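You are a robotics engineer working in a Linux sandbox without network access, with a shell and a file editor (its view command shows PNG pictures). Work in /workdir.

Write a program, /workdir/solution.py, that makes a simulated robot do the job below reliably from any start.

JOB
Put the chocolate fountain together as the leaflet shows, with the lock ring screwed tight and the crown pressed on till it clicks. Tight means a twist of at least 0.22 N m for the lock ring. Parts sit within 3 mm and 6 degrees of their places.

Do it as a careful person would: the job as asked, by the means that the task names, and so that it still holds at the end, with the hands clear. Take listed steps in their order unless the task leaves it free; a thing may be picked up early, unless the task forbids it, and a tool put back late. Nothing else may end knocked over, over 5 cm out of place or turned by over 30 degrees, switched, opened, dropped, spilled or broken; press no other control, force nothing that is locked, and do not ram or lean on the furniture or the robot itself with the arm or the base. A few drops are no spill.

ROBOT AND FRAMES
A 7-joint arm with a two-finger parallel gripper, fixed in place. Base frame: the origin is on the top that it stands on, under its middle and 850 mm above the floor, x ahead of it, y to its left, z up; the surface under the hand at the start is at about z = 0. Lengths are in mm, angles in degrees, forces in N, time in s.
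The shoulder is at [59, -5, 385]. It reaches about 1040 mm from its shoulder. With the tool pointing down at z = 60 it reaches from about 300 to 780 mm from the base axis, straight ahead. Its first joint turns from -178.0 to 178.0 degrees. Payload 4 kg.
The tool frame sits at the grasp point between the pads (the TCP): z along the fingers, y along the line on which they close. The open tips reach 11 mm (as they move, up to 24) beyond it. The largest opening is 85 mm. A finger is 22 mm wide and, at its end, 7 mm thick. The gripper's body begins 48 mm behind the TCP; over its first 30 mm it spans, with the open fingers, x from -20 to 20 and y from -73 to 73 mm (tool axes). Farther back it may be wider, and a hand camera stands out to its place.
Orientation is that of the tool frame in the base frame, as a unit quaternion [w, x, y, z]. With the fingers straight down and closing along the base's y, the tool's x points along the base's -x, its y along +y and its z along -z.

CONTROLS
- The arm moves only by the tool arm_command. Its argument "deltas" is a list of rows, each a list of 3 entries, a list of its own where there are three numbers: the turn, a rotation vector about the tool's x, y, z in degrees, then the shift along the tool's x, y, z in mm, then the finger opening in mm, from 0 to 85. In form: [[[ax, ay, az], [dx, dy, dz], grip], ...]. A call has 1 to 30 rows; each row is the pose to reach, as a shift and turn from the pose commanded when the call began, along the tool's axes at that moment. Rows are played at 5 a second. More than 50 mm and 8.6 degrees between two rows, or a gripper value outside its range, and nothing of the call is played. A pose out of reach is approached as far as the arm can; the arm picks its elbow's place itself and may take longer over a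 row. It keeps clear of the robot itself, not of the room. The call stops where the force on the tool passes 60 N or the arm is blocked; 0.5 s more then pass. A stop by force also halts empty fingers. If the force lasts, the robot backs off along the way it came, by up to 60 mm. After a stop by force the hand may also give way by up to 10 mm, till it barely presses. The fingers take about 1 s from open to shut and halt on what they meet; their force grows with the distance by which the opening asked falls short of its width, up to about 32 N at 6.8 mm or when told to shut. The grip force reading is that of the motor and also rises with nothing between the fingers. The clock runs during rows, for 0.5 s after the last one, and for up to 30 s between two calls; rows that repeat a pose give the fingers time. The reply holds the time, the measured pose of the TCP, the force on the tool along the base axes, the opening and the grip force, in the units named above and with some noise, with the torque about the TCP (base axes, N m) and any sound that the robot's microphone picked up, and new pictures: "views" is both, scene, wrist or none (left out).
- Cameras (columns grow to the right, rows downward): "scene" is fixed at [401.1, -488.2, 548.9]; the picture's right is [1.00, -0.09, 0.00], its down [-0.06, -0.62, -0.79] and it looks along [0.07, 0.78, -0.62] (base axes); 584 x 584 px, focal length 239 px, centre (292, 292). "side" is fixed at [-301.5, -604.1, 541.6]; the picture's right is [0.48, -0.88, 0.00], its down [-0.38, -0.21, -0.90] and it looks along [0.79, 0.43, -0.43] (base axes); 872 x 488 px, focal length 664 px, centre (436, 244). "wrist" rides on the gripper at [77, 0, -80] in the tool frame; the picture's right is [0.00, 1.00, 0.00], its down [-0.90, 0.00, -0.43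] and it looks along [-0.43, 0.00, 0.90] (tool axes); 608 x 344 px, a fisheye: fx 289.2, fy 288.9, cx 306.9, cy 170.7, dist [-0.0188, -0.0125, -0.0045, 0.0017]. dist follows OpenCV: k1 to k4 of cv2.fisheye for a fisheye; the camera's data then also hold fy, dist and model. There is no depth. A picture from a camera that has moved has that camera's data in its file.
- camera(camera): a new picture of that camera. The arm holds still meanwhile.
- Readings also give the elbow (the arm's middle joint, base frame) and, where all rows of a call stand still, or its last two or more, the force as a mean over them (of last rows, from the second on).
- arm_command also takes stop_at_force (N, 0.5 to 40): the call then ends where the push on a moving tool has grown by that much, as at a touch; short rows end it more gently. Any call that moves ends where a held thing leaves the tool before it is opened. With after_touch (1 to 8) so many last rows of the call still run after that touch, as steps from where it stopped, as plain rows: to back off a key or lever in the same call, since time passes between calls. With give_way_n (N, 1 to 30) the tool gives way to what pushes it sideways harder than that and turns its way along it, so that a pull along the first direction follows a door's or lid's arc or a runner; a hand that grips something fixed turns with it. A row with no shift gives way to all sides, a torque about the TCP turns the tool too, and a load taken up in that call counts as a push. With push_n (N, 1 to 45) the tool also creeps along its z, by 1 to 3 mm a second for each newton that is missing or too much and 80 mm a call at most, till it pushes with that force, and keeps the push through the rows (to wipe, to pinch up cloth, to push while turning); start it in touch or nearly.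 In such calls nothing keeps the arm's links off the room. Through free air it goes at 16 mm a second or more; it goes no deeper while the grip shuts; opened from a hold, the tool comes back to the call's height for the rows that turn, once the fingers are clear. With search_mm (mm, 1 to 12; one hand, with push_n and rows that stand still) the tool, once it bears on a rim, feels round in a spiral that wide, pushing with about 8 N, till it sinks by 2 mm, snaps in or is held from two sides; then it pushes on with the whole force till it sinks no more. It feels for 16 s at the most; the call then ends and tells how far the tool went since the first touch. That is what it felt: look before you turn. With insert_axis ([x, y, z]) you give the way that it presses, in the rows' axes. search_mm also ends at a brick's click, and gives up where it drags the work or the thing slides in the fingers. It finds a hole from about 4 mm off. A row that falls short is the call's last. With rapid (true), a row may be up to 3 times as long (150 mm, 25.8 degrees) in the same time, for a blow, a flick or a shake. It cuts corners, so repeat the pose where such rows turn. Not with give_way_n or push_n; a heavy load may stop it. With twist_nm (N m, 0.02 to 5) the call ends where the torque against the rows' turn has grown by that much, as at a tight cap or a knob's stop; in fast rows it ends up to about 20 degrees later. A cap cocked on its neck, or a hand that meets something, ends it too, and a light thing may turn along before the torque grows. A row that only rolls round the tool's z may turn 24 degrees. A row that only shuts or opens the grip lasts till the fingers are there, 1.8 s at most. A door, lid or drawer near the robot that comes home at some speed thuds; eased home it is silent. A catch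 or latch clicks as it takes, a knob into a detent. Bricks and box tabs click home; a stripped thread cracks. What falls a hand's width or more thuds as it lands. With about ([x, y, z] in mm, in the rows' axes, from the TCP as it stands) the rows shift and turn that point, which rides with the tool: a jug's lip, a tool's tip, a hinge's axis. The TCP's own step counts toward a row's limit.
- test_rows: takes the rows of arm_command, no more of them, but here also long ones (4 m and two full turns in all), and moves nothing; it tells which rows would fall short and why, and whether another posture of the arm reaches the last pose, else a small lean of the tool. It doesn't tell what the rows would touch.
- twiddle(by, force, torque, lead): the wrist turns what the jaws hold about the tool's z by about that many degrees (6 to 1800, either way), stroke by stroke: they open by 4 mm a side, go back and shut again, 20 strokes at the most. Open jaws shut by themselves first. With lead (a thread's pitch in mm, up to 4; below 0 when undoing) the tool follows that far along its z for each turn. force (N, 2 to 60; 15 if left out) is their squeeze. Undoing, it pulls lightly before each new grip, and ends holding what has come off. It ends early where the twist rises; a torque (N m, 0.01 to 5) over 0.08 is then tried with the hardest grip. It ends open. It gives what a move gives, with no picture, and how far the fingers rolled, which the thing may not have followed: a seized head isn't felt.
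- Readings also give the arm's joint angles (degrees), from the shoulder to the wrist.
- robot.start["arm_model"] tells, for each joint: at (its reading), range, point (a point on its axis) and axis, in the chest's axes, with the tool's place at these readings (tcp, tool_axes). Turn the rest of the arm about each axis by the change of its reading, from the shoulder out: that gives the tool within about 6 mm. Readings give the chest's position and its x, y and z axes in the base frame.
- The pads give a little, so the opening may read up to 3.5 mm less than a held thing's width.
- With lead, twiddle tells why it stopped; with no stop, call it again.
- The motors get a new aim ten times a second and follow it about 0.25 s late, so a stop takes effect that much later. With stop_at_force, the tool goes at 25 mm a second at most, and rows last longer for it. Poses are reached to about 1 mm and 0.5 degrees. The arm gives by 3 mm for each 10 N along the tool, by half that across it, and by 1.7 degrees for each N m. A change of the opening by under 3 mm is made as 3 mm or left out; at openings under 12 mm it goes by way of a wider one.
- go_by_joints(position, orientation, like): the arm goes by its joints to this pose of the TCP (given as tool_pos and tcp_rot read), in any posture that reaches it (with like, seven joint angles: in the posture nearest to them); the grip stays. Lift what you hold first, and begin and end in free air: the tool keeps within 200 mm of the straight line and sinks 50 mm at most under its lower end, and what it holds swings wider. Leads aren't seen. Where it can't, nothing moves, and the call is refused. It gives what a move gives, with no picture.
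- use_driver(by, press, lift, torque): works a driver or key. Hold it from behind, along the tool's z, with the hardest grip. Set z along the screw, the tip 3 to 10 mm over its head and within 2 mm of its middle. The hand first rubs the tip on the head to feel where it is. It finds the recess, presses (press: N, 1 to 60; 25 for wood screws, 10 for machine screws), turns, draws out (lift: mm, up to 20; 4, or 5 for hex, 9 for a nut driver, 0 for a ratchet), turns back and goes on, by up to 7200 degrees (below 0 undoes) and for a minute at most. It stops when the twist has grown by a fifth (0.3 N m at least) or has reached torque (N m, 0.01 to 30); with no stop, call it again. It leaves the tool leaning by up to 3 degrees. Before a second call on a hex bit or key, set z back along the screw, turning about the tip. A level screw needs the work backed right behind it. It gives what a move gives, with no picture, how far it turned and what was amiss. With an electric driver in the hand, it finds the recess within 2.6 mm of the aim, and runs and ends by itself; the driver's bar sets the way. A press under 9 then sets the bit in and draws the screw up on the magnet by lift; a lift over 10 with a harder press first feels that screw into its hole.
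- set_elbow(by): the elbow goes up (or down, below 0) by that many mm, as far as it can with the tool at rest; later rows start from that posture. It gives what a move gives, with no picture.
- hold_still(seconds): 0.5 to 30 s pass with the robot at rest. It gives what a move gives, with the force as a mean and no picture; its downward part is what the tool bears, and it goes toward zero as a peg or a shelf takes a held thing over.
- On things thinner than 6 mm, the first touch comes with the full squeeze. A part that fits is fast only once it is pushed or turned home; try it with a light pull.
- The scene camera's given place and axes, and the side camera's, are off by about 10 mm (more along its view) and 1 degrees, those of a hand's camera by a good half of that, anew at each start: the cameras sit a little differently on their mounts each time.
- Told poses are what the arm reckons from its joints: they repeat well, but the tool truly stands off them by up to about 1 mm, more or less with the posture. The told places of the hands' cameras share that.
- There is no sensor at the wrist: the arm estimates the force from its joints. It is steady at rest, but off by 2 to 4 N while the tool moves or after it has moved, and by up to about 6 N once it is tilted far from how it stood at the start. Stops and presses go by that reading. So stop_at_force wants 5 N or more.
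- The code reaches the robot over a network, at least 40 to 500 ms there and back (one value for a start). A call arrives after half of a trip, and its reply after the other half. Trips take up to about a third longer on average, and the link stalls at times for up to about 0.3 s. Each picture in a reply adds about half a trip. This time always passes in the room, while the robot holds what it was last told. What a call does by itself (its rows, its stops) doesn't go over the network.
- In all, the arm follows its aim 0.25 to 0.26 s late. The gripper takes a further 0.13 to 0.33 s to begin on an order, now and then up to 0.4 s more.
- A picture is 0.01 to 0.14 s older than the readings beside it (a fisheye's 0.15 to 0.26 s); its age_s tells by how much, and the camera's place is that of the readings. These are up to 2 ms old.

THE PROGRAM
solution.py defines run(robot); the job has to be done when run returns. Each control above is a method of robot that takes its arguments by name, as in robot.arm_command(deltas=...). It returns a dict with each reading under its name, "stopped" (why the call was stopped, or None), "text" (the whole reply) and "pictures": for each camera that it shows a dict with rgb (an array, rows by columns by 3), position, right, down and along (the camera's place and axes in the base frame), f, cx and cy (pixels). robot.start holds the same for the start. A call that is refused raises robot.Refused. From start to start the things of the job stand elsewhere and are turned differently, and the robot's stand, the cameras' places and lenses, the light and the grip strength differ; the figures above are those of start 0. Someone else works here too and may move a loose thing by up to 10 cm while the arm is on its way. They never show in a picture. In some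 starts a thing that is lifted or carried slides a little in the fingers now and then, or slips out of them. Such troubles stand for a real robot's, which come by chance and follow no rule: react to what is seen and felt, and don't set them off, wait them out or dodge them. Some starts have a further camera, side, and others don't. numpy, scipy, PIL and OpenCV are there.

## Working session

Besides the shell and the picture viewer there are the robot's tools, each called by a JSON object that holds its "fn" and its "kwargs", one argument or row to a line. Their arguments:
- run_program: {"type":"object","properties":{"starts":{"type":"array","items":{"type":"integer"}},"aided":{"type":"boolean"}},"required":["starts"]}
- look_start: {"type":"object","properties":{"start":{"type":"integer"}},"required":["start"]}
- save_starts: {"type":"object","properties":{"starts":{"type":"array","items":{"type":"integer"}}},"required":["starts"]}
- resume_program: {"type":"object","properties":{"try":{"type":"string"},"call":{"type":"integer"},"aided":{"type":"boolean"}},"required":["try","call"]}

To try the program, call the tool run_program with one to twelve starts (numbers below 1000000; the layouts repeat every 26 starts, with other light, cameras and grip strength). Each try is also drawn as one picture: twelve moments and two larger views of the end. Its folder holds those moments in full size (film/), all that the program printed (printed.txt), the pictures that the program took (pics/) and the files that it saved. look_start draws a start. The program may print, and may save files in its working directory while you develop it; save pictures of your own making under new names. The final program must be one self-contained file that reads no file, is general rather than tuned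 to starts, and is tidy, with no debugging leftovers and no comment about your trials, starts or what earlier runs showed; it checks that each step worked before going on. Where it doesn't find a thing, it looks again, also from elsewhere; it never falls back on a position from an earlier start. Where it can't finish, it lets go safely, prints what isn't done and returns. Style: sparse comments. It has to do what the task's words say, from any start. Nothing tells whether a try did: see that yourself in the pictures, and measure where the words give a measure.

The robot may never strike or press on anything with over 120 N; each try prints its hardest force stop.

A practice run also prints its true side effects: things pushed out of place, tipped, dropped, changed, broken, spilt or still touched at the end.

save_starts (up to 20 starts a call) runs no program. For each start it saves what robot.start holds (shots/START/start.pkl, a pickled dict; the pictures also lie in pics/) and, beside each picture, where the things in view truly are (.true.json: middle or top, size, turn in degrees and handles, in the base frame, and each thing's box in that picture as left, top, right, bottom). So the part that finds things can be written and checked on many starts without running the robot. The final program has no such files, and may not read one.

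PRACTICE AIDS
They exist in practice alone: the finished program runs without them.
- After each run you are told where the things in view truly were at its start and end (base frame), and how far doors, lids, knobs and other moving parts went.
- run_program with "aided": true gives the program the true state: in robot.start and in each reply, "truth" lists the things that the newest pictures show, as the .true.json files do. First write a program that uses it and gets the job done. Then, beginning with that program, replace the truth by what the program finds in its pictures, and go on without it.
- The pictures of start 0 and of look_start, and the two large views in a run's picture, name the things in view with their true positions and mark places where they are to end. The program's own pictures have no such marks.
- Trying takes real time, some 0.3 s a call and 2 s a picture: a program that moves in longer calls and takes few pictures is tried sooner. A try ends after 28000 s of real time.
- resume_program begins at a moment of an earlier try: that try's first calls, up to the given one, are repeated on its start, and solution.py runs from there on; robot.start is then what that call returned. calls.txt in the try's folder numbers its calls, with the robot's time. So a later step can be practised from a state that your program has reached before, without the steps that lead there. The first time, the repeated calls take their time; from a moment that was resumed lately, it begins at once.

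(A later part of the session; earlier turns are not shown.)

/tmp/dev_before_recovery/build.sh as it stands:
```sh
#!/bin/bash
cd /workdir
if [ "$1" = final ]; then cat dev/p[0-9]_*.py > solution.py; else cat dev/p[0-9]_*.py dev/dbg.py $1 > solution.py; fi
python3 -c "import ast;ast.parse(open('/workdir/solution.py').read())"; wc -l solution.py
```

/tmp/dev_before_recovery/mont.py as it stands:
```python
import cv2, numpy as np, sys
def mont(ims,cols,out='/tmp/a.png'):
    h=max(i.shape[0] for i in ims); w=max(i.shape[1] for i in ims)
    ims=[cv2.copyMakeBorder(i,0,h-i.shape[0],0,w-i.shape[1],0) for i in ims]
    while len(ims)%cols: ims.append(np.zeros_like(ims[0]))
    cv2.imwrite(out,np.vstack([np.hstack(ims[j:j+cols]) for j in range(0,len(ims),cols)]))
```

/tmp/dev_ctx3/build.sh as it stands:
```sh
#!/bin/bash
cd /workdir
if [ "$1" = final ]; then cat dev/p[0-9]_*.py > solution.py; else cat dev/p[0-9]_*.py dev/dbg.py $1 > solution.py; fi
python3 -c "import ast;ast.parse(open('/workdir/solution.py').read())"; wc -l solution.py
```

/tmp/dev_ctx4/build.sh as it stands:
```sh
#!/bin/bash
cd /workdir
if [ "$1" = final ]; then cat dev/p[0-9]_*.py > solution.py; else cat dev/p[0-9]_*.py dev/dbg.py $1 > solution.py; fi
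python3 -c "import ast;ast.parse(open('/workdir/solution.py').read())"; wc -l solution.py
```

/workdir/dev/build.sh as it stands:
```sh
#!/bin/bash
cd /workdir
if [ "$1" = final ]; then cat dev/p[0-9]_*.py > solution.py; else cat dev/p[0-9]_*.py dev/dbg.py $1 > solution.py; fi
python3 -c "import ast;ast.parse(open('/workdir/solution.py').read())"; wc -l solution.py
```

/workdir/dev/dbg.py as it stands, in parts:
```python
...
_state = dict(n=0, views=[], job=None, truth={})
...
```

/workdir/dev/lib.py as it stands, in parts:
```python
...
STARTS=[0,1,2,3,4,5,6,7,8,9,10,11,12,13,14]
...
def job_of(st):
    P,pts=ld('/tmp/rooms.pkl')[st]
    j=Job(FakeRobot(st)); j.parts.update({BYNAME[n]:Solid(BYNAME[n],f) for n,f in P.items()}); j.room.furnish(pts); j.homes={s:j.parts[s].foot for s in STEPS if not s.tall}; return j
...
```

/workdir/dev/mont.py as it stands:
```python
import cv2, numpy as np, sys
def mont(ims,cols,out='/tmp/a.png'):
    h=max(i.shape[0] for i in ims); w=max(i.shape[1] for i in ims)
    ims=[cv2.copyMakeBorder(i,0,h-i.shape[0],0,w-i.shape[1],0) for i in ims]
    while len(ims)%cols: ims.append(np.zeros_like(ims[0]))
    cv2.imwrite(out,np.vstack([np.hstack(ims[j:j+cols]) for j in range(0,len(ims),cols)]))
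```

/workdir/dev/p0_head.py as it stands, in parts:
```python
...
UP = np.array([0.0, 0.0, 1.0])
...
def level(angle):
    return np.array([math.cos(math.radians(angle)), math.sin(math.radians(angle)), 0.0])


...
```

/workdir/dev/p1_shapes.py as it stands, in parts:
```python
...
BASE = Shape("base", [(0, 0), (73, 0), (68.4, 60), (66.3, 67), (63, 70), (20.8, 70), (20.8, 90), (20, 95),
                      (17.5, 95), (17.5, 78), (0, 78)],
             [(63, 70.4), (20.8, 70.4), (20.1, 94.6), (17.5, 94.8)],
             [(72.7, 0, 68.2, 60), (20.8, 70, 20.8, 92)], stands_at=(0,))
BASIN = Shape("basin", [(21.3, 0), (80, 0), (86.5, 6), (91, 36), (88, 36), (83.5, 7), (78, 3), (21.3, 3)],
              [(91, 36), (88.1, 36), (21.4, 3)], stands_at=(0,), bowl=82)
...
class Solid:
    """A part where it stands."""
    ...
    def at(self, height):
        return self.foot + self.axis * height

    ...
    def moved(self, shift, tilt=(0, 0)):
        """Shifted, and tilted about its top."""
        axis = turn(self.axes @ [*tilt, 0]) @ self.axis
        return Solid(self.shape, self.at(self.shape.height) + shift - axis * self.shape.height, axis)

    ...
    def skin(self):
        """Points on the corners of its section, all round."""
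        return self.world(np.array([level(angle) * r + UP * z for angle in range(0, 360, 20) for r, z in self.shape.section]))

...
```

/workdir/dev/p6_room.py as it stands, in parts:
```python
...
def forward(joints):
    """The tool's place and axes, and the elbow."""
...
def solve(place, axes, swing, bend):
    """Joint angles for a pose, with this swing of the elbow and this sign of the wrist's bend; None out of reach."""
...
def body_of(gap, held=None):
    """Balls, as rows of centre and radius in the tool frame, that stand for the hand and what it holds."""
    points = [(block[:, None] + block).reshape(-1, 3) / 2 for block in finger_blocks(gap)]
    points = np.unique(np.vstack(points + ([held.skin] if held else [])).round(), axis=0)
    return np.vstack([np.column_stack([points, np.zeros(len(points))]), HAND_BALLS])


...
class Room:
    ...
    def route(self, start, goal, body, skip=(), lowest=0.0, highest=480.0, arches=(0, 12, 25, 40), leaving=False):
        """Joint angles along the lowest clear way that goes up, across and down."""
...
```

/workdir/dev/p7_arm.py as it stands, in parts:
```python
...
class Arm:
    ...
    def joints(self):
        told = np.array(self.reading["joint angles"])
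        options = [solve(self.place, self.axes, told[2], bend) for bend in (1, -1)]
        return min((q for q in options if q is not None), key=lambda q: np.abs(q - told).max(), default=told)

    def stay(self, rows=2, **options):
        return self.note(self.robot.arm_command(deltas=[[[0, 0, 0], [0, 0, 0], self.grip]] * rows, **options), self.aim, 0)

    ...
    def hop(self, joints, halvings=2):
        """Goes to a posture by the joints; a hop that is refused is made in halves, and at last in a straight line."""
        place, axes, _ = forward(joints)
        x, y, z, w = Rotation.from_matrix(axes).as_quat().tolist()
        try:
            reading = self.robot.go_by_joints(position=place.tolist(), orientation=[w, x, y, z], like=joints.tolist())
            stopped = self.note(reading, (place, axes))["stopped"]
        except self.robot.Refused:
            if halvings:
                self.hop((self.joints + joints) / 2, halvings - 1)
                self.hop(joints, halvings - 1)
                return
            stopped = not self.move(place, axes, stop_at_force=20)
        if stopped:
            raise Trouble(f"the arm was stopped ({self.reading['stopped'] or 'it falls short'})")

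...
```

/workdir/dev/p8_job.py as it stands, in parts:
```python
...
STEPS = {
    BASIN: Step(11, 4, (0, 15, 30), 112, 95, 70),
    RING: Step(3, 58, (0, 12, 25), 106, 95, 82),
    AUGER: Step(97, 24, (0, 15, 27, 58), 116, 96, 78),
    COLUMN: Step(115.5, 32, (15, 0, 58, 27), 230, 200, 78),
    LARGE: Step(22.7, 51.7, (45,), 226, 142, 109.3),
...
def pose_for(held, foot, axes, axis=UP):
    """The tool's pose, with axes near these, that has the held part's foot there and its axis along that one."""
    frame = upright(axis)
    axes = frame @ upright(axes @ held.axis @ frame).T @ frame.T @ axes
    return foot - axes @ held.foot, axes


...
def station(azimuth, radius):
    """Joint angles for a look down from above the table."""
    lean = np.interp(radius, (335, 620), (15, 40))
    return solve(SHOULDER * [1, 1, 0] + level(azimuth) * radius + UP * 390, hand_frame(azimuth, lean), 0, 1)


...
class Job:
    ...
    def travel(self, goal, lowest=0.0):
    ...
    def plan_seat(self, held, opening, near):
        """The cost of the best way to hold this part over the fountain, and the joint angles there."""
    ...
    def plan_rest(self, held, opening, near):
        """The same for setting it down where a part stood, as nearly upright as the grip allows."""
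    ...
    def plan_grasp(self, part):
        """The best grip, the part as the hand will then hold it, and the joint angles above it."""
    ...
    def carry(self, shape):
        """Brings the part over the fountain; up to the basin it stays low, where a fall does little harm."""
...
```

{"fn": "run_program", "kwargs": {
  "starts": [2090,2091,2092,2093,2094,2095,2096,2097,2098,2099,2103,2105],
  "aided": false
}}

```text
start 2090: the program ran to its end; ended at 833 s after 367 calls; force stops 0; side effects: none; picture: runs/041_start2090/film.png
truly, at the start (base frame, mm): fountain base middle [436.0, -235.0, 48.0], turned -175.0 degrees; fountain basin middle [248.0, -203.0, 18.0], turned 0.0 degrees; fountain auger middle [100.0, -263.0, 78.0], turned 0.0 degrees; fountain column middle [100.0, -173.0, 80.0], turned 0.0 degrees; large fountain tier middle [615.0, -210.0, 18.0], turned -2.0 degrees; medium fountain tier middle [779.0, -204.0, 17.0], turned -63.0 degrees; small fountain tier middle [777.0, -37.0, 15.0], turned 93.0 degrees; lock ring middle [670.0, 34.0, 7.0], turned 70.0 degrees; fountain crown middle [403.0, -76.0, 10.0], turned -131.0 degrees; cake pillar middle [27.0, -213.0, 70.0], turned 0.0 degrees; yellow sugar rose middle [6.0, -273.0, 30.0], turned 0.0 degrees; cake pillar middle [-25.0, -213.0, 70.0], turned 0.0 degrees; yellow sugar rose middle [-55.0, -273.0, 30.0], turned 0.0 degrees; star topper middle [-86.0, -212.0, 54.0], turned 0.0 degrees
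truly, at the end (base frame, mm): fountain base middle [436.0, -235.0, 48.0], turned -175.0 degrees; fountain basin middle [436.0, -239.0, 88.0], turned -18.0 degrees; fountain auger middle [436.0, -239.0, 148.0], turned 110.0 degrees; fountain column middle [436.0, -239.0, 150.0], turned 81.0 degrees; large fountain tier middle [437.0, -239.0, 126.0], turned -37.0 degrees; medium fountain tier middle [436.0, -239.0, 160.0], turned -60.0 degrees; small fountain tier middle [436.0, -239.0, 191.0], turned 94.0 degrees; lock ring middle [436.0, -239.0, 80.0], turned 22.0 degrees; fountain crown middle [436.0, -239.0, 222.0], turned -92.0 degrees; fountain leaflet middle [393.0, 121.0, 133.0], turned 0.0 degrees
Once more, as the medium tier is not between the fingers.
The fountain is put together.

start 2091: the program ran to its end; ended at 873 s after 372 calls; force stops 0; side effects: none; picture: runs/041_start2091/film.png
truly, at the start (base frame, mm): fountain base middle [436.0, -202.0, 48.0], turned -5.0 degrees; fountain basin middle [243.0, -214.0, 18.0], turned 2.0 degrees; fountain auger middle [100.0, -263.0, 78.0], turned 0.0 degrees; fountain column middle [100.0, -173.0, 80.0], turned 0.0 degrees; large fountain tier middle [612.0, -233.0, 18.0], turned 0.0 degrees; medium fountain tier middle [743.0, -236.0, 17.0], turned 4.0 degrees; small fountain tier middle [689.0, -127.0, 16.0], turned -4.0 degrees; lock ring middle [686.0, 14.0, 7.0], turned 155.0 degrees; fountain crown middle [386.0, -59.0, 10.0], turned 124.0 degrees; fountain leaflet middle [377.0, 111.0, 133.0], turned 5.0 degrees
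truly, at the end (base frame, mm): fountain base middle [435.0, -202.0, 48.0], turned -9.0 degrees; fountain basin middle [436.0, -199.0, 88.0], turned -3.0 degrees; fountain auger middle [436.0, -198.0, 148.0], turned 137.0 degrees; fountain column middle [436.0, -198.0, 150.0], turned 78.0 degrees; large fountain tier middle [437.0, -199.0, 126.0], turned -40.0 degrees; medium fountain tier middle [437.0, -199.0, 160.0], turned -35.0 degrees; small fountain tier middle [437.0, -198.0, 191.0], turned -44.0 degrees; lock ring middle [436.0, -198.0, 80.0], turned 122.0 degrees; fountain crown middle [436.0, -198.0, 222.0], turned 163.0 degrees; fountain leaflet middle [377.0, 111.0, 133.0], turned 5.0 degrees
Once more, as the medium tier is not between the fingers.
The fountain is put together.

start 2092: the program ran to its end; ended at 740 s after 329 calls; force stops 0; side effects: none; picture: runs/041_start2092/film.png
truly, at the start (base frame, mm): fountain base middle [604.0, 83.0, 48.0], turned -179.0 degrees; fountain basin middle [808.0, -40.0, 18.0], turned 178.0 degrees; fountain auger middle [950.0, 113.0, 78.0], turned 180.0 degrees; fountain column middle [629.0, -74.0, 72.0], turned 96.0 degrees; large fountain tier middle [433.0, 73.0, 18.0], turned 176.0 degrees; medium fountain tier middle [288.0, 113.0, 17.0], turned -82.0 degrees; small fountain tier middle [399.0, -207.0, 14.0], turned -155.0 degrees; lock ring middle [493.0, -58.0, 9.0], turned -176.0 degrees; fountain crown middle [286.0, -125.0, 10.0], turned 136.0 degrees
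truly, at the end (base frame, mm): fountain base middle [604.0, 83.0, 48.0], turned 176.0 degrees; fountain basin middle [604.0, 80.0, 88.0], turned 150.0 degrees; fountain auger middle [604.0, 79.0, 148.0], turned -121.0 degrees; fountain column middle [604.0, 80.0, 150.0], turned 116.0 degrees; large fountain tier middle [604.0, 80.0, 126.0], turned -164.0 degrees; medium fountain tier middle [604.0, 80.0, 160.0], turned -63.0 degrees; small fountain tier middle [604.0, 80.0, 191.0], turned -73.0 degrees; lock ring middle [604.0, 79.0, 80.0], turned -110.0 degrees; fountain crown middle [604.0, 80.0, 222.0], turned -124.0 degrees
The fountain is put together.

start 2093: the program ran to its end; ended at 711 s after 333 calls; force stops 0; side effects: none; picture: runs/041_start2093/film.png
truly, at the start (base frame, mm): fountain base middle [596.0, 204.0, 48.0], turned -178.0 degrees; fountain basin middle [789.0, 71.0, 18.0], turned -177.0 degrees; fountain auger middle [950.0, 213.0, 78.0], turned 180.0 degrees; fountain column middle [950.0, 123.0, 80.0], turned 180.0 degrees; large fountain tier middle [442.0, 193.0, 18.0], turned 180.0 degrees; medium fountain tier middle [262.0, 239.0, 16.0], turned 139.0 degrees; small fountain tier middle [309.0, 84.0, 16.0], turned -107.0 degrees; lock ring middle [509.0, 62.0, 9.0], turned 11.0 degrees; fountain crown middle [366.0, -8.0, 10.0], turned -171.0 degrees; fountain leaflet middle [550.0, -160.0, 133.0], turned -180.0 degrees
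truly, at the end (base frame, mm): fountain base middle [596.0, 204.0, 48.0], turned 180.0 degrees; fountain basin middle [596.0, 200.0, 88.0], turned -143.0 degrees; fountain auger middle [596.0, 200.0, 148.0], turned 143.0 degrees; fountain column middle [595.0, 200.0, 150.0], turned -120.0 degrees; large fountain tier middle [595.0, 200.0, 126.0], turned -161.0 degrees; medium fountain tier middle [596.0, 200.0, 160.0], turned 59.0 degrees; small fountain tier middle [595.0, 199.0, 191.0], turned -49.0 degrees; lock ring middle [596.0, 200.0, 80.0], turned -2.0 degrees; fountain crown middle [595.0, 200.0, 222.0], turned 110.0 degrees; fountain leaflet middle [550.0, -160.0, 133.0], turned -180.0 degrees
The fountain is put together.

start 2094: the program ran to its end; ended at 654 s after 315 calls; force stops 0; side effects: none; picture: runs/041_start2094/film.png
truly, at the start (base frame, mm): fountain base middle [440.0, -210.0, 48.0], turned -5.0 degrees; fountain basin middle [240.0, -219.0, 18.0], turned -4.0 degrees; fountain auger middle [100.0, -263.0, 78.0], turned 0.0 degrees; fountain column middle [100.0, -173.0, 80.0], turned 0.0 degrees; large fountain tier middle [600.0, -219.0, 18.0], turned 0.0 degrees; medium fountain tier middle [800.0, -265.0, 17.0], turned 111.0 degrees; small fountain tier middle [752.0, -129.0, 16.0], turned 81.0 degrees; lock ring middle [566.0, -69.0, 9.0], turned -91.0 degrees; fountain crown middle [771.0, -36.0, 10.0], turned 119.0 degrees; fountain leaflet middle [421.0, 102.0, 133.0], turned 8.0 degrees
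truly, at the end (base frame, mm): fountain base middle [439.0, -209.0, 48.0], turned -12.0 degrees; fountain basin middle [440.0, -206.0, 88.0], turned -11.0 degrees; fountain auger middle [440.0, -205.0, 148.0], turned 102.0 degrees; fountain column middle [441.0, -205.0, 150.0], turned 79.0 degrees; large fountain tier middle [441.0, -204.0, 126.0], turned -19.0 degrees; medium fountain tier middle [441.0, -204.0, 160.0], turned 51.0 degrees; small fountain tier middle [441.0, -204.0, 191.0], turned 21.0 degrees; lock ring middle [440.0, -205.0, 80.0], turned -148.0 degrees; fountain crown middle [441.0, -205.0, 222.0], turned 100.0 degrees; fountain leaflet middle [421.0, 102.0, 133.0], turned 8.0 degrees
The fountain is put together.

start 2095: the program ran to its end; ended at 853 s after 397 calls; force stops 0; side effects: none; picture: runs/041_start2095/film.png
truly, at the start (base frame, mm): fountain base middle [447.0, -244.0, 48.0], turned 7.0 degrees; fountain basin middle [246.0, -182.0, 18.0], turned 2.0 degrees; fountain auger middle [100.0, -263.0, 78.0], turned 0.0 degrees; fountain column middle [100.0, -173.0, 80.0], turned 0.0 degrees; large fountain tier middle [620.0, -229.0, 18.0], turned 2.0 degrees; medium fountain tier middle [776.0, -248.0, 17.0], turned -148.0 degrees; small fountain tier middle [420.0, -66.0, 14.0], turned -12.0 degrees; lock ring middle [596.0, -104.0, 9.0], turned -24.0 degrees; fountain crown middle [747.0, -114.0, 12.0], turned -58.0 degrees; cake pillar middle [27.0, -213.0, 70.0], turned 0.0 degrees; yellow sugar rose middle [6.0, -273.0, 30.0], turned 0.0 degrees; cake pillar middle [-25.0, -213.0, 70.0], turned 0.0 degrees; yellow sugar rose middle [-55.0, -273.0, 30.0], turned 0.0 degrees
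truly, at the end (base frame, mm): fountain base middle [447.0, -244.0, 48.0], turned 7.0 degrees; fountain basin middle [447.0, -241.0, 88.0], turned -22.0 degrees; fountain auger middle [446.0, -241.0, 148.0], turned 88.0 degrees; fountain column middle [447.0, -241.0, 150.0], turned -63.0 degrees; large fountain tier middle [447.0, -241.0, 126.0], turned -38.0 degrees; medium fountain tier middle [446.0, -241.0, 160.0], turned 152.0 degrees; small fountain tier middle [447.0, -241.0, 191.0], turned 8.0 degrees; lock ring middle [446.0, -240.0, 80.0], turned -33.0 degrees; fountain crown middle [447.0, -241.0, 222.0], turned -78.0 degrees
Once more, as the arm was stopped (the held thing left the tool; the commanded pose is now the measured one).
The fountain is put together.

start 2096: the program ran to its end; ended at 691 s after 324 calls; force stops 0; side effects: none; picture: runs/041_start2096/film.png
truly, at the start (base frame, mm): fountain base middle [439.0, -232.0, 48.0], turned -6.0 degrees; fountain basin middle [238.0, -218.0, 18.0], turned 4.0 degrees; fountain auger middle [100.0, -263.0, 78.0], turned 0.0 degrees; fountain column middle [100.0, -173.0, 80.0], turned 0.0 degrees; large fountain tier middle [622.0, -231.0, 18.0], turned -2.0 degrees; medium fountain tier middle [779.0, -266.0, 17.0], turned -33.0 degrees; small fountain tier middle [633.0, -87.0, 16.0], turned 139.0 degrees; lock ring middle [350.0, -47.0, 7.0], turned -61.0 degrees; fountain crown middle [778.0, -87.0, 12.0], turned 1.0 degrees
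truly, at the end (base frame, mm): fountain base middle [439.0, -232.0, 48.0], turned -6.0 degrees; fountain basin middle [440.0, -229.0, 88.0], turned -20.0 degrees; fountain auger middle [440.0, -228.0, 148.0], turned 103.0 degrees; fountain column middle [440.0, -228.0, 150.0], turned 79.0 degrees; large fountain tier middle [440.0, -228.0, 126.0], turned -41.0 degrees; medium fountain tier middle [440.0, -228.0, 160.0], turned 7.0 degrees; small fountain tier middle [440.0, -228.0, 191.0], turned 139.0 degrees; lock ring middle [439.0, -228.0, 80.0], turned 171.0 degrees; fountain crown middle [440.0, -228.0, 222.0], turned -18.0 degrees; fountain leaflet middle [509.0, 111.0, 133.0], turned -1.0 degrees
The fountain is put together.

start 2097: the program ran to its end; ended at 736 s after 367 calls; force stops 0; side effects: none; picture: runs/041_start2097/film.png
truly, at the start (base frame, mm): fountain base middle [442.0, -203.0, 48.0], turned 4.0 degrees; fountain basin middle [246.0, -173.0, 18.0], turned -7.0 degrees; fountain auger middle [100.0, -263.0, 78.0], turned 0.0 degrees; fountain column middle [100.0, -173.0, 80.0], turned 0.0 degrees; large fountain tier middle [612.0, -233.0, 18.0], turned 0.0 degrees; medium fountain tier middle [771.0, -253.0, 17.0], turned -107.0 degrees; small fountain tier middle [686.0, -127.0, 16.0], turned 5.0 degrees; lock ring middle [518.0, -65.0, 8.0], turned 109.0 degrees; fountain crown middle [764.0, 28.0, 10.0], turned -94.0 degrees; fountain leaflet middle [427.0, 98.0, 133.0], turned 4.0 degrees
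truly, at the end (base frame, mm): fountain base middle [441.0, -203.0, 48.0], turned -2.0 degrees; fountain basin middle [442.0, -200.0, 88.0], turned 43.0 degrees; fountain auger middle [442.0, -199.0, 148.0], turned 119.0 degrees; fountain column middle [442.0, -200.0, 150.0], turned 80.0 degrees; large fountain tier middle [442.0, -200.0, 126.0], turned -20.0 degrees; medium fountain tier middle [442.0, -200.0, 160.0], turned -167.0 degrees; small fountain tier middle [441.0, -199.0, 191.0], turned -41.0 degrees; lock ring middle [441.0, -199.0, 80.0], turned 93.0 degrees; fountain crown middle [442.0, -200.0, 222.0], turned -114.0 degrees; fountain leaflet middle [427.0, 98.0, 133.0], turned 4.0 degrees
Once more, as the small tier is not between the fingers.
The fountain is put together.

start 2098: the program ran to its end; ended at 900 s after 418 calls; force stops 0; side effects: none; picture: runs/041_start2098/film.png
truly, at the start (base frame, mm): fountain base middle [440.0, -220.0, 48.0], turned 5.0 degrees; fountain basin middle [244.0, -218.0, 18.0], turned -3.0 degrees; fountain auger middle [100.0, -263.0, 78.0], turned 0.0 degrees; fountain column middle [100.0, -173.0, 80.0], turned 0.0 degrees; large fountain tier middle [639.0, -242.0, 18.0], turned 0.0 degrees; medium fountain tier middle [803.0, -247.0, 17.0], turned 30.0 degrees; small fountain tier middle [778.0, -39.0, 15.0], turned -3.0 degrees; lock ring middle [648.0, -126.0, 9.0], turned 166.0 degrees; fountain crown middle [563.0, -111.0, 12.0], turned -80.0 degrees; fountain leaflet middle [434.0, 119.0, 133.0], turned 4.0 degrees
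truly, at the end (base frame, mm): fountain base middle [441.0, -220.0, 48.0], turned 5.0 degrees; fountain basin middle [441.0, -216.0, 88.0], turned 0.0 degrees; fountain auger middle [441.0, -215.0, 148.0], turned 97.0 degrees; fountain column middle [441.0, -216.0, 150.0], turned 64.0 degrees; large fountain tier middle [441.0, -216.0, 126.0], turned -37.0 degrees; medium fountain tier middle [441.0, -216.0, 160.0], turned 70.0 degrees; small fountain tier middle [441.0, -216.0, 191.0], turned 12.0 degrees; lock ring middle [440.0, -216.0, 80.0], turned 173.0 degrees; fountain crown middle [441.0, -216.0, 222.0], turned -60.0 degrees; fountain leaflet middle [434.0, 119.0, 133.0], turned 4.0 degrees
Once more, as the large tier is not in the hand.
Once more, as the arm was stopped (the held thing left the tool; the commanded pose is now the measured one).
The fountain is put together.

start 2099: the program ran to its end; ended at 721 s after 324 calls; force stops 0; side effects: none; picture: runs/041_start2099/film.png
truly, at the start (base frame, mm): fountain base middle [429.0, -225.0, 48.0], turned 1.0 degrees; fountain basin middle [242.0, -220.0, 18.0], turned -4.0 degrees; fountain auger middle [100.0, -263.0, 78.0], turned 0.0 degrees; fountain column middle [100.0, -173.0, 80.0], turned 0.0 degrees; large fountain tier middle [657.0, -222.0, 18.0], turned 110.0 degrees; medium fountain tier middle [814.0, -195.0, 17.0], turned 165.0 degrees; small fountain tier middle [795.0, 28.0, 14.0], turned -78.0 degrees; lock ring middle [410.0, -88.0, 7.0], turned 144.0 degrees; fountain crown middle [700.0, -31.0, 10.0], turned -101.0 degrees; fountain leaflet middle [373.0, 103.0, 133.0], turned -6.0 degrees
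truly, at the end (base frame, mm): fountain base middle [429.0, -225.0, 48.0], turned -3.0 degrees; fountain basin middle [429.0, -221.0, 88.0], turned -11.0 degrees; fountain auger middle [429.0, -221.0, 148.0], turned 102.0 degrees; fountain column middle [429.0, -221.0, 150.0], turned 79.0 degrees; large fountain tier middle [430.0, -221.0, 126.0], turned 71.0 degrees; medium fountain tier middle [429.0, -221.0, 160.0], turned -155.0 degrees; small fountain tier middle [429.0, -222.0, 191.0], turned -78.0 degrees; lock ring middle [429.0, -221.0, 80.0], turned 150.0 degrees; fountain crown middle [429.0, -221.0, 222.0], turned -122.0 degrees; fountain leaflet middle [373.0, 103.0, 133.0], turned -6.0 degrees
The fountain is put together.

start 2103: the program ran to its end; ended at 905 s after 399 calls; force stops 0; side effects: none; picture: runs/041_start2103/film.png
truly, at the start (base frame, mm): fountain base middle [557.0, 193.0, 48.0], turned 99.0 degrees; fountain basin middle [759.0, 192.0, 18.0], turned 175.0 degrees; fountain auger middle [900.0, 263.0, 78.0], turned 180.0 degrees; fountain column middle [900.0, 173.0, 80.0], turned 180.0 degrees; large fountain tier middle [380.0, 229.0, 18.0], turned -180.0 degrees; medium fountain tier middle [233.0, 283.0, 17.0], turned 162.0 degrees; small fountain tier middle [397.0, 63.0, 15.0], turned -61.0 degrees; lock ring middle [605.0, 56.0, 7.0], turned 70.0 degrees; fountain crown middle [368.0, -74.0, 10.0], turned 156.0 degrees
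truly, at the end (base frame, mm): fountain base middle [557.0, 193.0, 48.0], turned 94.0 degrees; fountain basin middle [553.0, 193.0, 88.0], turned 151.0 degrees; fountain auger middle [553.0, 193.0, 148.0], turned 140.0 degrees; fountain column middle [553.0, 193.0, 150.0], turned 144.0 degrees; large fountain tier middle [552.0, 193.0, 126.0], turned -157.0 degrees; medium fountain tier middle [553.0, 192.0, 160.0], turned 83.0 degrees; small fountain tier middle [553.0, 192.0, 191.0], turned -6.0 degrees; lock ring middle [553.0, 193.0, 80.0], turned 57.0 degrees; fountain crown middle [553.0, 193.0, 222.0], turned 53.0 degrees; fountain leaflet middle [681.0, -111.0, 133.0], turned 176.0 degrees
Once more, as there is no clear way for the arm.
The fountain is put together.

start 2105: the program ran to its end; ended at 1167 s after 484 calls; force stops 0; side effects: none; picture: runs/041_start2105/film.png
truly, at the start (base frame, mm): fountain base middle [604.0, 182.0, 48.0], turned 178.0 degrees; fountain basin middle [793.0, 148.0, 18.0], turned 180.0 degrees; fountain auger middle [950.0, 213.0, 78.0], turned 180.0 degrees; fountain column middle [770.0, -9.0, 72.0], turned 116.0 degrees; large fountain tier middle [436.0, 186.0, 18.0], turned -95.0 degrees; medium fountain tier middle [278.0, 174.0, 17.0], turned -49.0 degrees; small fountain tier middle [361.0, -102.0, 14.0], turned 86.0 degrees; lock ring middle [471.0, 10.0, 9.0], turned 133.0 degrees; fountain crown middle [366.0, -3.0, 10.0], turned -146.0 degrees; fountain leaflet middle [720.0, -157.0, 133.0], turned -180.0 degrees
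truly, at the end (base frame, mm): fountain base middle [604.0, 182.0, 48.0], turned 178.0 degrees; fountain basin middle [604.0, 179.0, 88.0], turned 174.0 degrees; fountain auger middle [604.0, 178.0, 148.0], turned -120.0 degrees; fountain column middle [604.0, 178.0, 150.0], turned 134.0 degrees; large fountain tier middle [604.0, 178.0, 126.0], turned -59.0 degrees; medium fountain tier middle [604.0, 178.0, 160.0], turned -9.0 degrees; small fountain tier middle [604.0, 178.0, 191.0], turned 171.0 degrees; lock ring middle [604.0, 178.0, 80.0], turned -177.0 degrees; fountain crown middle [604.0, 178.0, 222.0], turned 153.0 degrees; fountain leaflet middle [720.0, -157.0, 133.0], turned -180.0 degrees
Once more, as the arm was stopped (the held thing left the tool; the commanded pose is now the measured one).
Once more, as the column is not in the hand.
Once more, as the large tier is not where it was.
Once more, as the arm was stopped (the held thing left the tool; the commanded pose is now the measured one).
The fountain is put together.
```

View /workdir/runs/041_start2105/film.png

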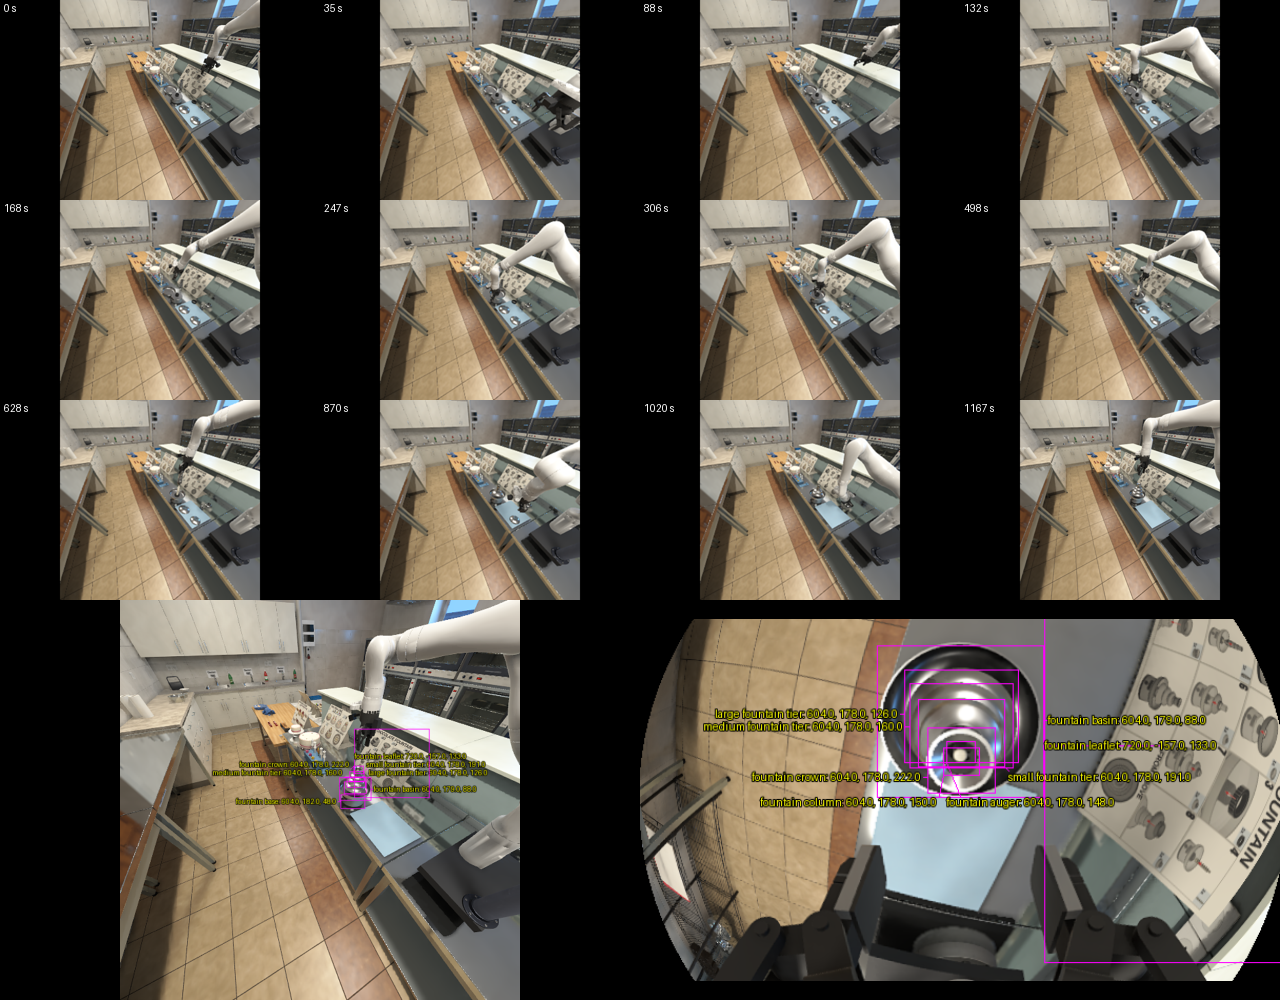

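```bash
cd /workdir; awk '{printf "%s ", $0; if (NR%10==0) print ""}' runs/041_start2103/calls.txt | sed 's/arm_command/A/g; s/go_by_joints/G/g; s/ s / /g; s/\.[0-9] / /g' | sed -n 6,42p; ls runs/041_start2103/pics | tr '\n' ' ' | cut -c1-1500
```

```text
51 123 G 52 125 G 53 126 A 54 137 G 55 141 G 56 143 G 57 144 G 58 146 A 59 147 A 60 150 A 
61 151 A 62 153 A 63 154 A 64 156 A 65 157 A 66 159 G 67 161 G 68 162 G 69 163 A 70 168 A 
71 169 A 72 172 A 73 173 A 74 174 A 75 176 A 76 178 A 77 179 A 78 182 A 79 183 A 80 185 A 
81 186 A 82 188 G 83 192 G 84 195 G 85 198 G 86 199 G 87 201 A 88 202 A 89 205 A 90 206 A 
91 208 A 92 209 A 93 211 A 94 212 A 95 214 G 96 216 G 97 218 G 98 219 A 99 222 A 100 223 A 
101 224 A 102 225 A 103 227 A 104 228 A 105 230 A 106 232 A 107 234 A 108 235 A 109 236 A 110 240 G 
111 244 G 112 245 G 113 247 A 114 248 A 115 313 twiddle 116 340 twiddle 117 343 A 118 344 A 119 345 A 120 347 A 
121 349 A 122 351 A 123 352 A 124 353 A 125 355 G 126 357 G 127 359 G 128 362 G 129 363 G 130 364 G 
131 366 A 132 367 A 133 370 A 134 371 A 135 373 A 136 374 A 137 376 A 138 377 A 139 380 G 140 382 G 
141 383 G 142 385 G 143 386 A 144 388 A 145 388 A 146 390 A 147 391 A 148 392 A 149 394 A 150 396 A 
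151 399 A 152 400 A 153 401 A 154 402 A 155 404 G 156 406 G 157 408 G 158 409 G 159 411 G 160 412 A 
161 413 A 162 416 A 163 417 A 164 419 A 165 420 A 166 421 A 167 423 A 168 425 G 169 427 G 170 429 G 
171 431 G 172 432 A 173 436 A 174 437 A 175 440 A 176 442 A 177 443 A 178 445 A 179 451 A 180 453 A 
181 455 A 182 456 A 183 459 A 184 460 A 185 464 G 186 468 G 187 472 G 188 473 G 189 475 G 190 476 A 
191 477 A 192 480 A 193 481 A 194 483 A 195 484 A 196 486 A 197 487 A 198 489 G 199 491 G 200 493 G 
201 494 G 202 495 A 203 498 A 204 499 A 205 502 A 206 506 A 207 508 A 208 511 A 209 512 A 210 514 A 
211 516 A 212 518 A 213 520 A 214 520 A 215 523 G 216 525 G 217 527 G 218 529 G 219 532 G 220 535 G 
221 537 G 222 540 G 223 541 G 224 543 G 225 545 G 226 547 G 227 548 G 228 550 A 229 551 A 230 554 A 
231 555 A 232 557 A 233 558 A 234 559 A 235 560 A 236 562 G 237 564 G 238 565 G 239 568 G 240 570 G 
241 572 G 242 573 A 243 576 A 244 577 A 245 580 A 246 583 A 247 584 A 248 586 A 249 587 A 250 589 A 
251 591 A 252 593 A 253 594 A 254 595 A 255 599 G 256 601 G 257 603 G 258 606 G 259 609 G 260 611 G 
261 613 G 262 615 G 263 617 G 264 619 G 265 620 G 266 621 A 267 622 A 268 625 A 269 626 A 270 628 A 
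271 629 A 272 631 A 273 632 A 274 634 G 275 636 G 276 638 G 277 642 G 278 644 G 279 646 G 280 648 G 
281 650 G 282 651 G 283 653 G 284 655 G 285 657 G 286 659 A 287 662 A 288 664 A 289 666 A 290 668 A 
291 670 G 292 674 G 293 677 G 294 678 A 295 681 G 296 683 G 297 684 A 298 686 G 299 688 G 300 689 A 
301 693 G 302 697 G 303 699 G 304 700 A 305 704 G 306 708 G 307 712 G 308 713 A 309 717 G 310 720 G 
311 721 A 312 725 G 313 726 G 314 727 A 315 730 G 316 732 G 317 733 A 318 737 G 319 741 G 320 744 G 
321 745 A 322 748 G 323 750 G 324 751 A 325 765 G 326 769 G 327 771 G 328 773 G 329 774 A 330 775 A 
331 778 A 332 779 A 333 781 A 334 782 A 335 784 A 336 785 A 337 787 G 338 789 G 339 791 G 340 793 G 
341 795 G 342 797 G 343 798 A 344 801 A 345 802 A 346 805 A 347 808 A 348 809 A 349 811 A 350 813 A 
351 814 A 352 817 A 353 819 A 354 820 A 355 821 A 356 827 G 357 831 G 358 832 G 359 834 G 360 836 G 
361 838 G 362 839 A 363 840 A 364 843 A 365 844 A 366 846 A 367 847 A 368 848 A 369 850 A 370 851 G 
371 854 G 372 857 G 373 858 G 374 859 G 375 861 G 376 862 G 377 864 G 378 866 G 379 867 A 380 870 A 
381 871 A 382 874 A 383 876 A 384 878 A 385 879 A 386 881 A 387 883 A 388 884 A 389 885 A 390 886 G 
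391 888 A 392 889 A 393 892 A 394 895 A 395 896 A 396 898 A 397 900 A 398 901 A 399 905 A 000_scene.json 000_scene.png 000_side.json 000_side.png 000_wrist.json 000_wrist.png 007_wrist.json 007_wrist.png 010_wrist.json 010_wrist.png 014_wrist.json 014_wrist.png 018_wrist.json 018_wrist.png 022_wrist.json 022_wrist.png 025_wrist.json 025_wrist.png 031_wrist.json 031_wrist.png 034_wrist.json 034_wrist.png 038_wrist.json 038_wrist.png 042_wrist.json 042_wrist.png 045_wrist.json 045_wrist.png 054_wrist.json 054_wrist.png 059_wrist.json 059_wrist.png 068_wrist.json 068_wrist.png 076_wrist.json 076_wrist.png 078_wrist.json 078_wrist.png 088_wrist.json 088_wrist.png 090_wrist.json 090_wrist.png 102_wrist.json 102_wrist.png 110_wrist.json 110_wrist.png 113_wrist.json 113_wrist.png 122_wrist.json 122_wrist.png 124_wrist.json 124_wrist.png 134_wrist.json 134_wrist.png 152_wrist.json 152_wrist.png 161_wrist.json 161_wrist.png 163_wrist.json 163_wrist.png 173_wrist.json 173_wrist.png 175_wrist.json 175_wrist.png 185_wrist.json 185_wrist.png 192_wrist.json 192_wrist.png 194_wrist.json 194_wrist.png 204_wrist.json 204_wrist.png 206_wrist.json 206_wrist.png 217_wrist.json 217_wrist.png 225_wrist.json 225_wrist.png 227_wrist.json 227_wrist.png 236_wrist.json 236_wrist.png 239_wrist.json 239_wrist.png 249_wrist.json 249_wrist.png 265_wrist.json 265_wrist.png 268_wrist.json 268_wrist.png 279_wrist.json 279_wrist.png 281_wrist.json 281_wrist.png 292_wrist.json 292_wrist.png 306_wrist.json 306_wrist.png 308_wrist.json 308_wrist.png 334_wrist.json 334_wrist.png 338_wrist.json 338_wris
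```

```bash
cd /workdir; cat > dev/why.py <<'E'


_travel0 = Job.travel
def _travel(self, goal, lowest=0.0):
    try: return _travel0(self, goal, lowest)
    except Trouble as t:
        if 'no clear' in str(t) and self.held:
            print('NOWAY', self.arm.joints, goal)
            _pk.dump(dict(start=self.arm.joints, goal=goal, gap=self.arm.gap, held=(self.held.shape.name, self.held.foot, self.held.axis), lowest=lowest,
                          parts={s.name: (p.foot, p.axis) for s, p in self.parts.items()}, blocks=self.room.blocks, fixed=self.room.fixed, before=_state.get('before'), opening=self.grip.opening), open('noway.pkl', 'wb'))
            raise RuntimeError('seen')
        raise
Job.travel = _travel
_carry0 = Job.carry
def _carry(self, shape):
    _state['before'] = self.arm.joints
    return _carry0(self, shape)
Job.carry = _carry
E
dev/build.sh dev/why.py
```

```text
1694 solution.py
```

{"fn": "run_program", "kwargs": {
  "starts": [2103],
  "aided": true
}}

```text
start 2103: the program ran to its end; ended at 763 s after 336 calls; force stops 0; side effects: none; picture: runs/042_start2103/film.png
truly, at the start (base frame, mm): fountain base middle [557.0, 193.0, 48.0], turned 99.0 degrees; fountain basin middle [759.0, 192.0, 18.0], turned 175.0 degrees; fountain auger middle [900.0, 263.0, 78.0], turned 180.0 degrees; fountain column middle [900.0, 173.0, 80.0], turned 180.0 degrees; large fountain tier middle [380.0, 229.0, 18.0], turned -180.0 degrees; medium fountain tier middle [233.0, 283.0, 17.0], turned 162.0 degrees; small fountain tier middle [397.0, 63.0, 15.0], turned -61.0 degrees; lock ring middle [605.0, 56.0, 7.0], turned 70.0 degrees; fountain crown middle [368.0, -74.0, 10.0], turned 156.0 degrees
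truly, at the end (base frame, mm): fountain base middle [557.0, 193.0, 48.0], turned 93.0 degrees; fountain basin middle [553.0, 193.0, 88.0], turned 151.0 degrees; fountain auger middle [553.0, 193.0, 148.0], turned 141.0 degrees; fountain column middle [553.0, 193.0, 150.0], turned 141.0 degrees; large fountain tier middle [553.0, 193.0, 126.0], turned -158.0 degrees; medium fountain tier middle [553.0, 193.0, 160.0], turned 83.0 degrees; small fountain tier middle [553.0, 194.0, 191.0], turned 1.0 degrees; lock ring middle [553.0, 193.0, 80.0], turned 56.0 degrees; fountain crown middle [553.0, 193.0, 222.0], turned -21.0 degrees; fountain leaflet middle [681.0, -111.0, 133.0], turned 176.0 degrees
```

```bash
cd /workdir; dev/build.sh final; ls runs/042_start2103; grep -n -A16 "take small tier" runs/042_start2103/printed.txt | head -3 | cut -c1-250; grep -B12 -A2 NOWAY runs/042_start2103/printed.txt | cut -c1-200
```

```text
1550 solution.py
calls.txt
film
film.png
pics
printed.txt
solution.py
views.pkl
366:> take small tier
367-> plan_grasp 
368-   plan_grasp = pad [ 0.   0.  33.6] z [ 7.1  0.  -7.1] x [7.1 0.  7.1] w 39.7 turning False q [  47.1   54.5    0.   119.4 -121.   -47.9    7.4]
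```

```bash
cd /workdir; cat /tmp/plan.py | head -70; ls /tmp/*.pkl 2>/dev/null | head
```

```text
exec(open('/workdir/dev/lib.py').read())
from multiprocessing import Pool
class A: pass
def one(st):
    j=job_of(st); out=[]; a=j.arm=A(); t=time.time(); R=np.random.default_rng(st)
    def put(q): a.joints=q; a.place,a.axes,_=forward(q)
    put(station(0,335)); a.gap=85; log=[]
    def follow(way):
        if j.held: log.extend(out_of_tool(j.held,*forward(x)[:2]).foot for x in way)
        put(way[-1])
    a.follow=follow
    for sh in STEPS:
        part=j.parts[sh]
        if sys.argv[1]=='fallen' and sh.lies_at:
            while True:
                axis=turn(level(R.uniform(0,360))*R.choice(sh.lies_at))@UP; m=j.parts[BASE].foot+level(R.uniform(0,360))*R.uniform(110,250)
                part=Solid(sh,m-axis*sh.height/2,axis); part=part.moved(UP*(1-part.bottom))
                P=part.skin
                if all(np.linalg.norm((P-o.foot)[:,:2],axis=1).min()>min(o.shape.radius,75) for o in j.parts.values() if o.shape is not sh) and all((P@n.T-o).max(1).min()>0 for n,o in j.room.blocks+j.room.fixed): break
            j.parts[sh]=part
        try:
            t0=time.time()
            g,held,above=j.plan_grasp(part); j.travel(above,200); j.grip=g
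            j.held=held; a.gap=g.width; P,X=pose_for(held,part.foot,forward(above)[1],part.axis)
            put(solve(P+UP*(57 if sh.tall else 40),X,above[2],np.sign(above[5]))); log.clear()
            lean=180-lean_of(g.axes[:,2])
            if g.turning:
                j.travel(j.plan_rest(held,g.opening,a.joints)[1],a.place[2]+40); tag=f"T{lean_of(a.axes@held.axis):.0f}"
            else: j.carry(sh); tag=''
            L=np.array(log); d=np.linalg.norm(np.diff(L,axis=0),axis=1)
            out.append(f"{lean:.0f}{tag}:{d.sum():.0f}/{L[:,2].max():.0f}/{time.time()-t0:.0f}s")
        except Trouble as e: out.append(f"[{str(e)[4:]} {(part.middle-j.parts[BASE].foot)[:2].round()}]"); put(station(0,335))
        j.parts[sh]=Solid(sh,j.parts[BASE].at(STEPS[sh].seat)); j.built.append(sh); j.held=None; a.gap=85
        put(beside(a.joints,UP*0))
    return st,*out,round(time.time()-t)
if __name__=='__main__':
    with Pool(2) as p:
        for r in p.imap(one,STARTS): print(*r)
/tmp/cal.pkl
/tmp/rooms.pkl
```

```bash
cd /workdir; tail -22 dev/lib.py | cut -c1-220; cat > /tmp/plan5.py <<'E'
exec(open('/workdir/dev/lib.py').read())
from multiprocessing import Pool
class A: pass
def one(arg):
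    st,seed=arg
    j=job_of(st); out=[]; a=j.arm=A(); t=time.time(); R=np.random.default_rng(st*100+seed)
    def put(q): a.joints=q; a.place,a.axes,_=forward(q)
    put(station(0,335)); a.gap=85
    a.follow=lambda way: put(way[-1])
    for sh in STEPS:
        part=j.parts[sh]
        far=float(sys.argv[1])
        for _ in range(200):
            p=part.moved(level(R.uniform(0,360))*(R.uniform(30,far) if far>30 and not (sh.tall and part.foot[2]>4) else R.uniform(0,3)))
            if all(np.linalg.norm((p.foot-o.foot)[:2])>o.shape.radius+sh.radius+2 or (o.shape in j.built and o.shape is not BASE and o.shape is not BASIN) for o in j.parts.values() if o.shape is not sh) and (sh.tall or all((p.skin@n.T-o).max(1).min()>0 for n,o in j.room.blocks+j.room.fixed)): part=p; break
        j.parts[sh]=part; stage='plan'
        try:
            g,held,above=j.plan_grasp(part); stage='go'; j.travel(above,200); j.grip=g
            j.held=held; a.gap=g.width; P,X=pose_for(held,part.foot,forward(above)[1],part.axis)
            put(solve(P+UP*(57 if sh.tall else 40),X,above[2],np.sign(above[5]))); before=a.joints; stage='carry'
            if g.spare: out.append(f'{sh.name} spare'); j.travel(j.plan_rest(held,g.opening,a.joints)[1],a.place[2]+40)
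            else: j.carry(sh)
        except Trouble as e:
            extra=''
            if stage=='carry' and not g.spare:
                over=j.plan_seat(held,g.opening,before)[1]
                extra=f" moved {np.abs(a.joints-before).max()>1} direct {over is not None and j.room.route(before,over,body_of(a.gap,held),(sh,)) is not None} q {before.round()} -> {a.joints.round()} -> {None if over is None else over.round()}"
            out.append(f"[{sh.name} {stage}: {e} {part.foot[:2].round()} rel {(part.middle-j.parts[BASE].foot)[:2].round()}{extra}]"); put(station(0,335))
        j.parts[sh]=Solid(sh,j.parts[BASE].at(STEPS[sh].seat)); j.built.append(sh); j.held=None; a.gap=85
    return st,seed,out
if __name__=='__main__':
    jobs=[(s,k) for k in range(int(sys.argv[2])) for s in STARTS]; n=0
    with Pool(2) as p:
        for st,seed,out in p.imap(one,jobs):
            n+=1
            if out: print(st,seed,*out,flush=True)
    print(n,'runs')
E
OMP_NUM_THREADS=1 OPENBLAS_NUM_THREADS=1 timeout 560 python3 /tmp/plan5.py 0 2
```

```text
    for i,x in enumerate(V):
        v=View(x['reading'],x['error']); v.x=x; v.index=i
        v.stack=[Solid(BYNAME[n],f,a) for n,f,a in x['stack']]
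        v.truth={SH[t['name']]:t for t in x['reading'].get('truth',[]) if t['name'] in SH}
        v.before=Solid(BYNAME[x['held'][0]],*x['held'][1:]) if 'held' in x else None
        out.append(v)
    return out
def drops(pattern='024'):
    out=[]
    for d in sorted(glob.glob(f'/workdir/runs/{pattern}_start*')):
        X=ld(d+'/views.pkl')
        for i,x in enumerate(X):
            if 'drop' in x:
                D=dict(x['drop']); D['dir']=d; D['shape']=BYNAME[D['shape']]
                D['views']=[View(y['reading'],y['error']) for y in X[i:D['last']]]
                D['parts']={BYNAME[n]:Solid(BYNAME[n],*p) for n,p in D['parts'].items()}
                out.append(D)
    return out
def crop(v,c,half,size):
    p=v.project(np.array(c,float)); k=half*289/np.linalg.norm(v.place-c)
    M=np.array([[size/2/k,0,size/2-p[0]*size/2/k],[0,size/2/k,size/2-p[1]*size/2/k]])
    return cv2.warpAffine((255*(v.rgb[...,::-1]/255.)**0.8).astype(np.uint8),M,(size,size),flags=cv2.INTER_CUBIC),M
30 runs
```

```bash
cd /workdir; grep -n -A12 "def job_of" dev/lib.py | cut -c1-200; grep -n "STARTS" dev/lib.py | cut -c1-200; OMP_NUM_THREADS=1 OPENBLAS_NUM_THREADS=1 timeout 570 python3 /tmp/plan5.py 100 4 | cut -c1-330
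```

```text
88:def job_of(st):
89-    P,pts=ld('/tmp/rooms.pkl')[st]
90-    j=Job(FakeRobot(st)); j.parts.update({BYNAME[n]:Solid(BYNAME[n],f) for n,f in P.items()}); j.room.furnish(pts); j.homes={s:j.parts[s].foot for s in STEPS if not s.tall}; return j
91-def views_of(d):
92-    V=ld(d+'/views.pkl'); out=[]
93-    for i,x in enumerate(V):
94-        v=View(x['reading'],x['error']); v.x=x; v.index=i
95-        v.stack=[Solid(BYNAME[n],f,a) for n,f,a in x['stack']]
96-        v.truth={SH[t['name']]:t for t in x['reading'].get('truth',[]) if t['name'] in SH}
97-        v.before=Solid(BYNAME[x['held'][0]],*x['held'][1:]) if 'held' in x else None
98-        out.append(v)
99-    return out
100-def drops(pattern='024'):
84:STARTS=[0,1,2,3,4,5,6,7,8,9,10,11,12,13,14]
2 1 [medium tier carry: there is no clear way for the arm [302. 180.] rel [-317.  160.] moved True direct True q [ -3.  57.   0. 123. 123. -45.  -1.] -> [-12.  61.   0. 142.  40. -61.  21.] -> [-18.  29.   0. 111. 105. -38. -61.]]
3 1 [lock ring plan: the lock ring cannot be reached [617.  25.] rel [   5. -131.]]
10 1 lock ring spare
12 1 [medium tier carry: there is no clear way for the arm [295.  30.] rel [-310.  -48.] moved True direct True q [-33.  57.   0. 124. 137. -45.   0.] -> [-26.  60.   0. 142.  54. -55.  26.] -> [-12.  28.   0. 113. 104. -38. -59.]]
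13 1 [medium tier carry: there is no clear way for the arm [247. 193.] rel [-350.   -6.] moved True direct True q [  6.  56.   0. 124. 129. -45.   0.] -> [  3.  61.   0. 143.  40. -61.  21.] -> [  2.  29.   0. 111. 103. -35. -62.]]
3 2 [lock ring plan: the lock ring cannot be reached [615.  18.] rel [   3. -138.]] [small tier carry: there is no clear way for the arm [410.  59.] rel [-202.  -97.] moved True direct True q [  44.   57.    0.  114. -126.  -50.   10.] -> [ 37.  60.   0. 142. -40. -61. -20.] -> [  33.   25.    0.  111. -105.  -33.   69.]]
7 2 [lock ring plan: the lock ring cannot be reached [ 319. -100.] rel [-116.  116.]]
3 3 [small tier carry: there is no clear way for the arm [423.  33.] rel [-189. -122.] moved True direct True q [  40.   57.    0.  115. -121.  -49.    9.] -> [ 33.  61.   0. 143. -36. -62. -19.] -> [  33.   25.    0.  111. -105.  -33.   69.]]
7 3 crown spare
60 runs
```

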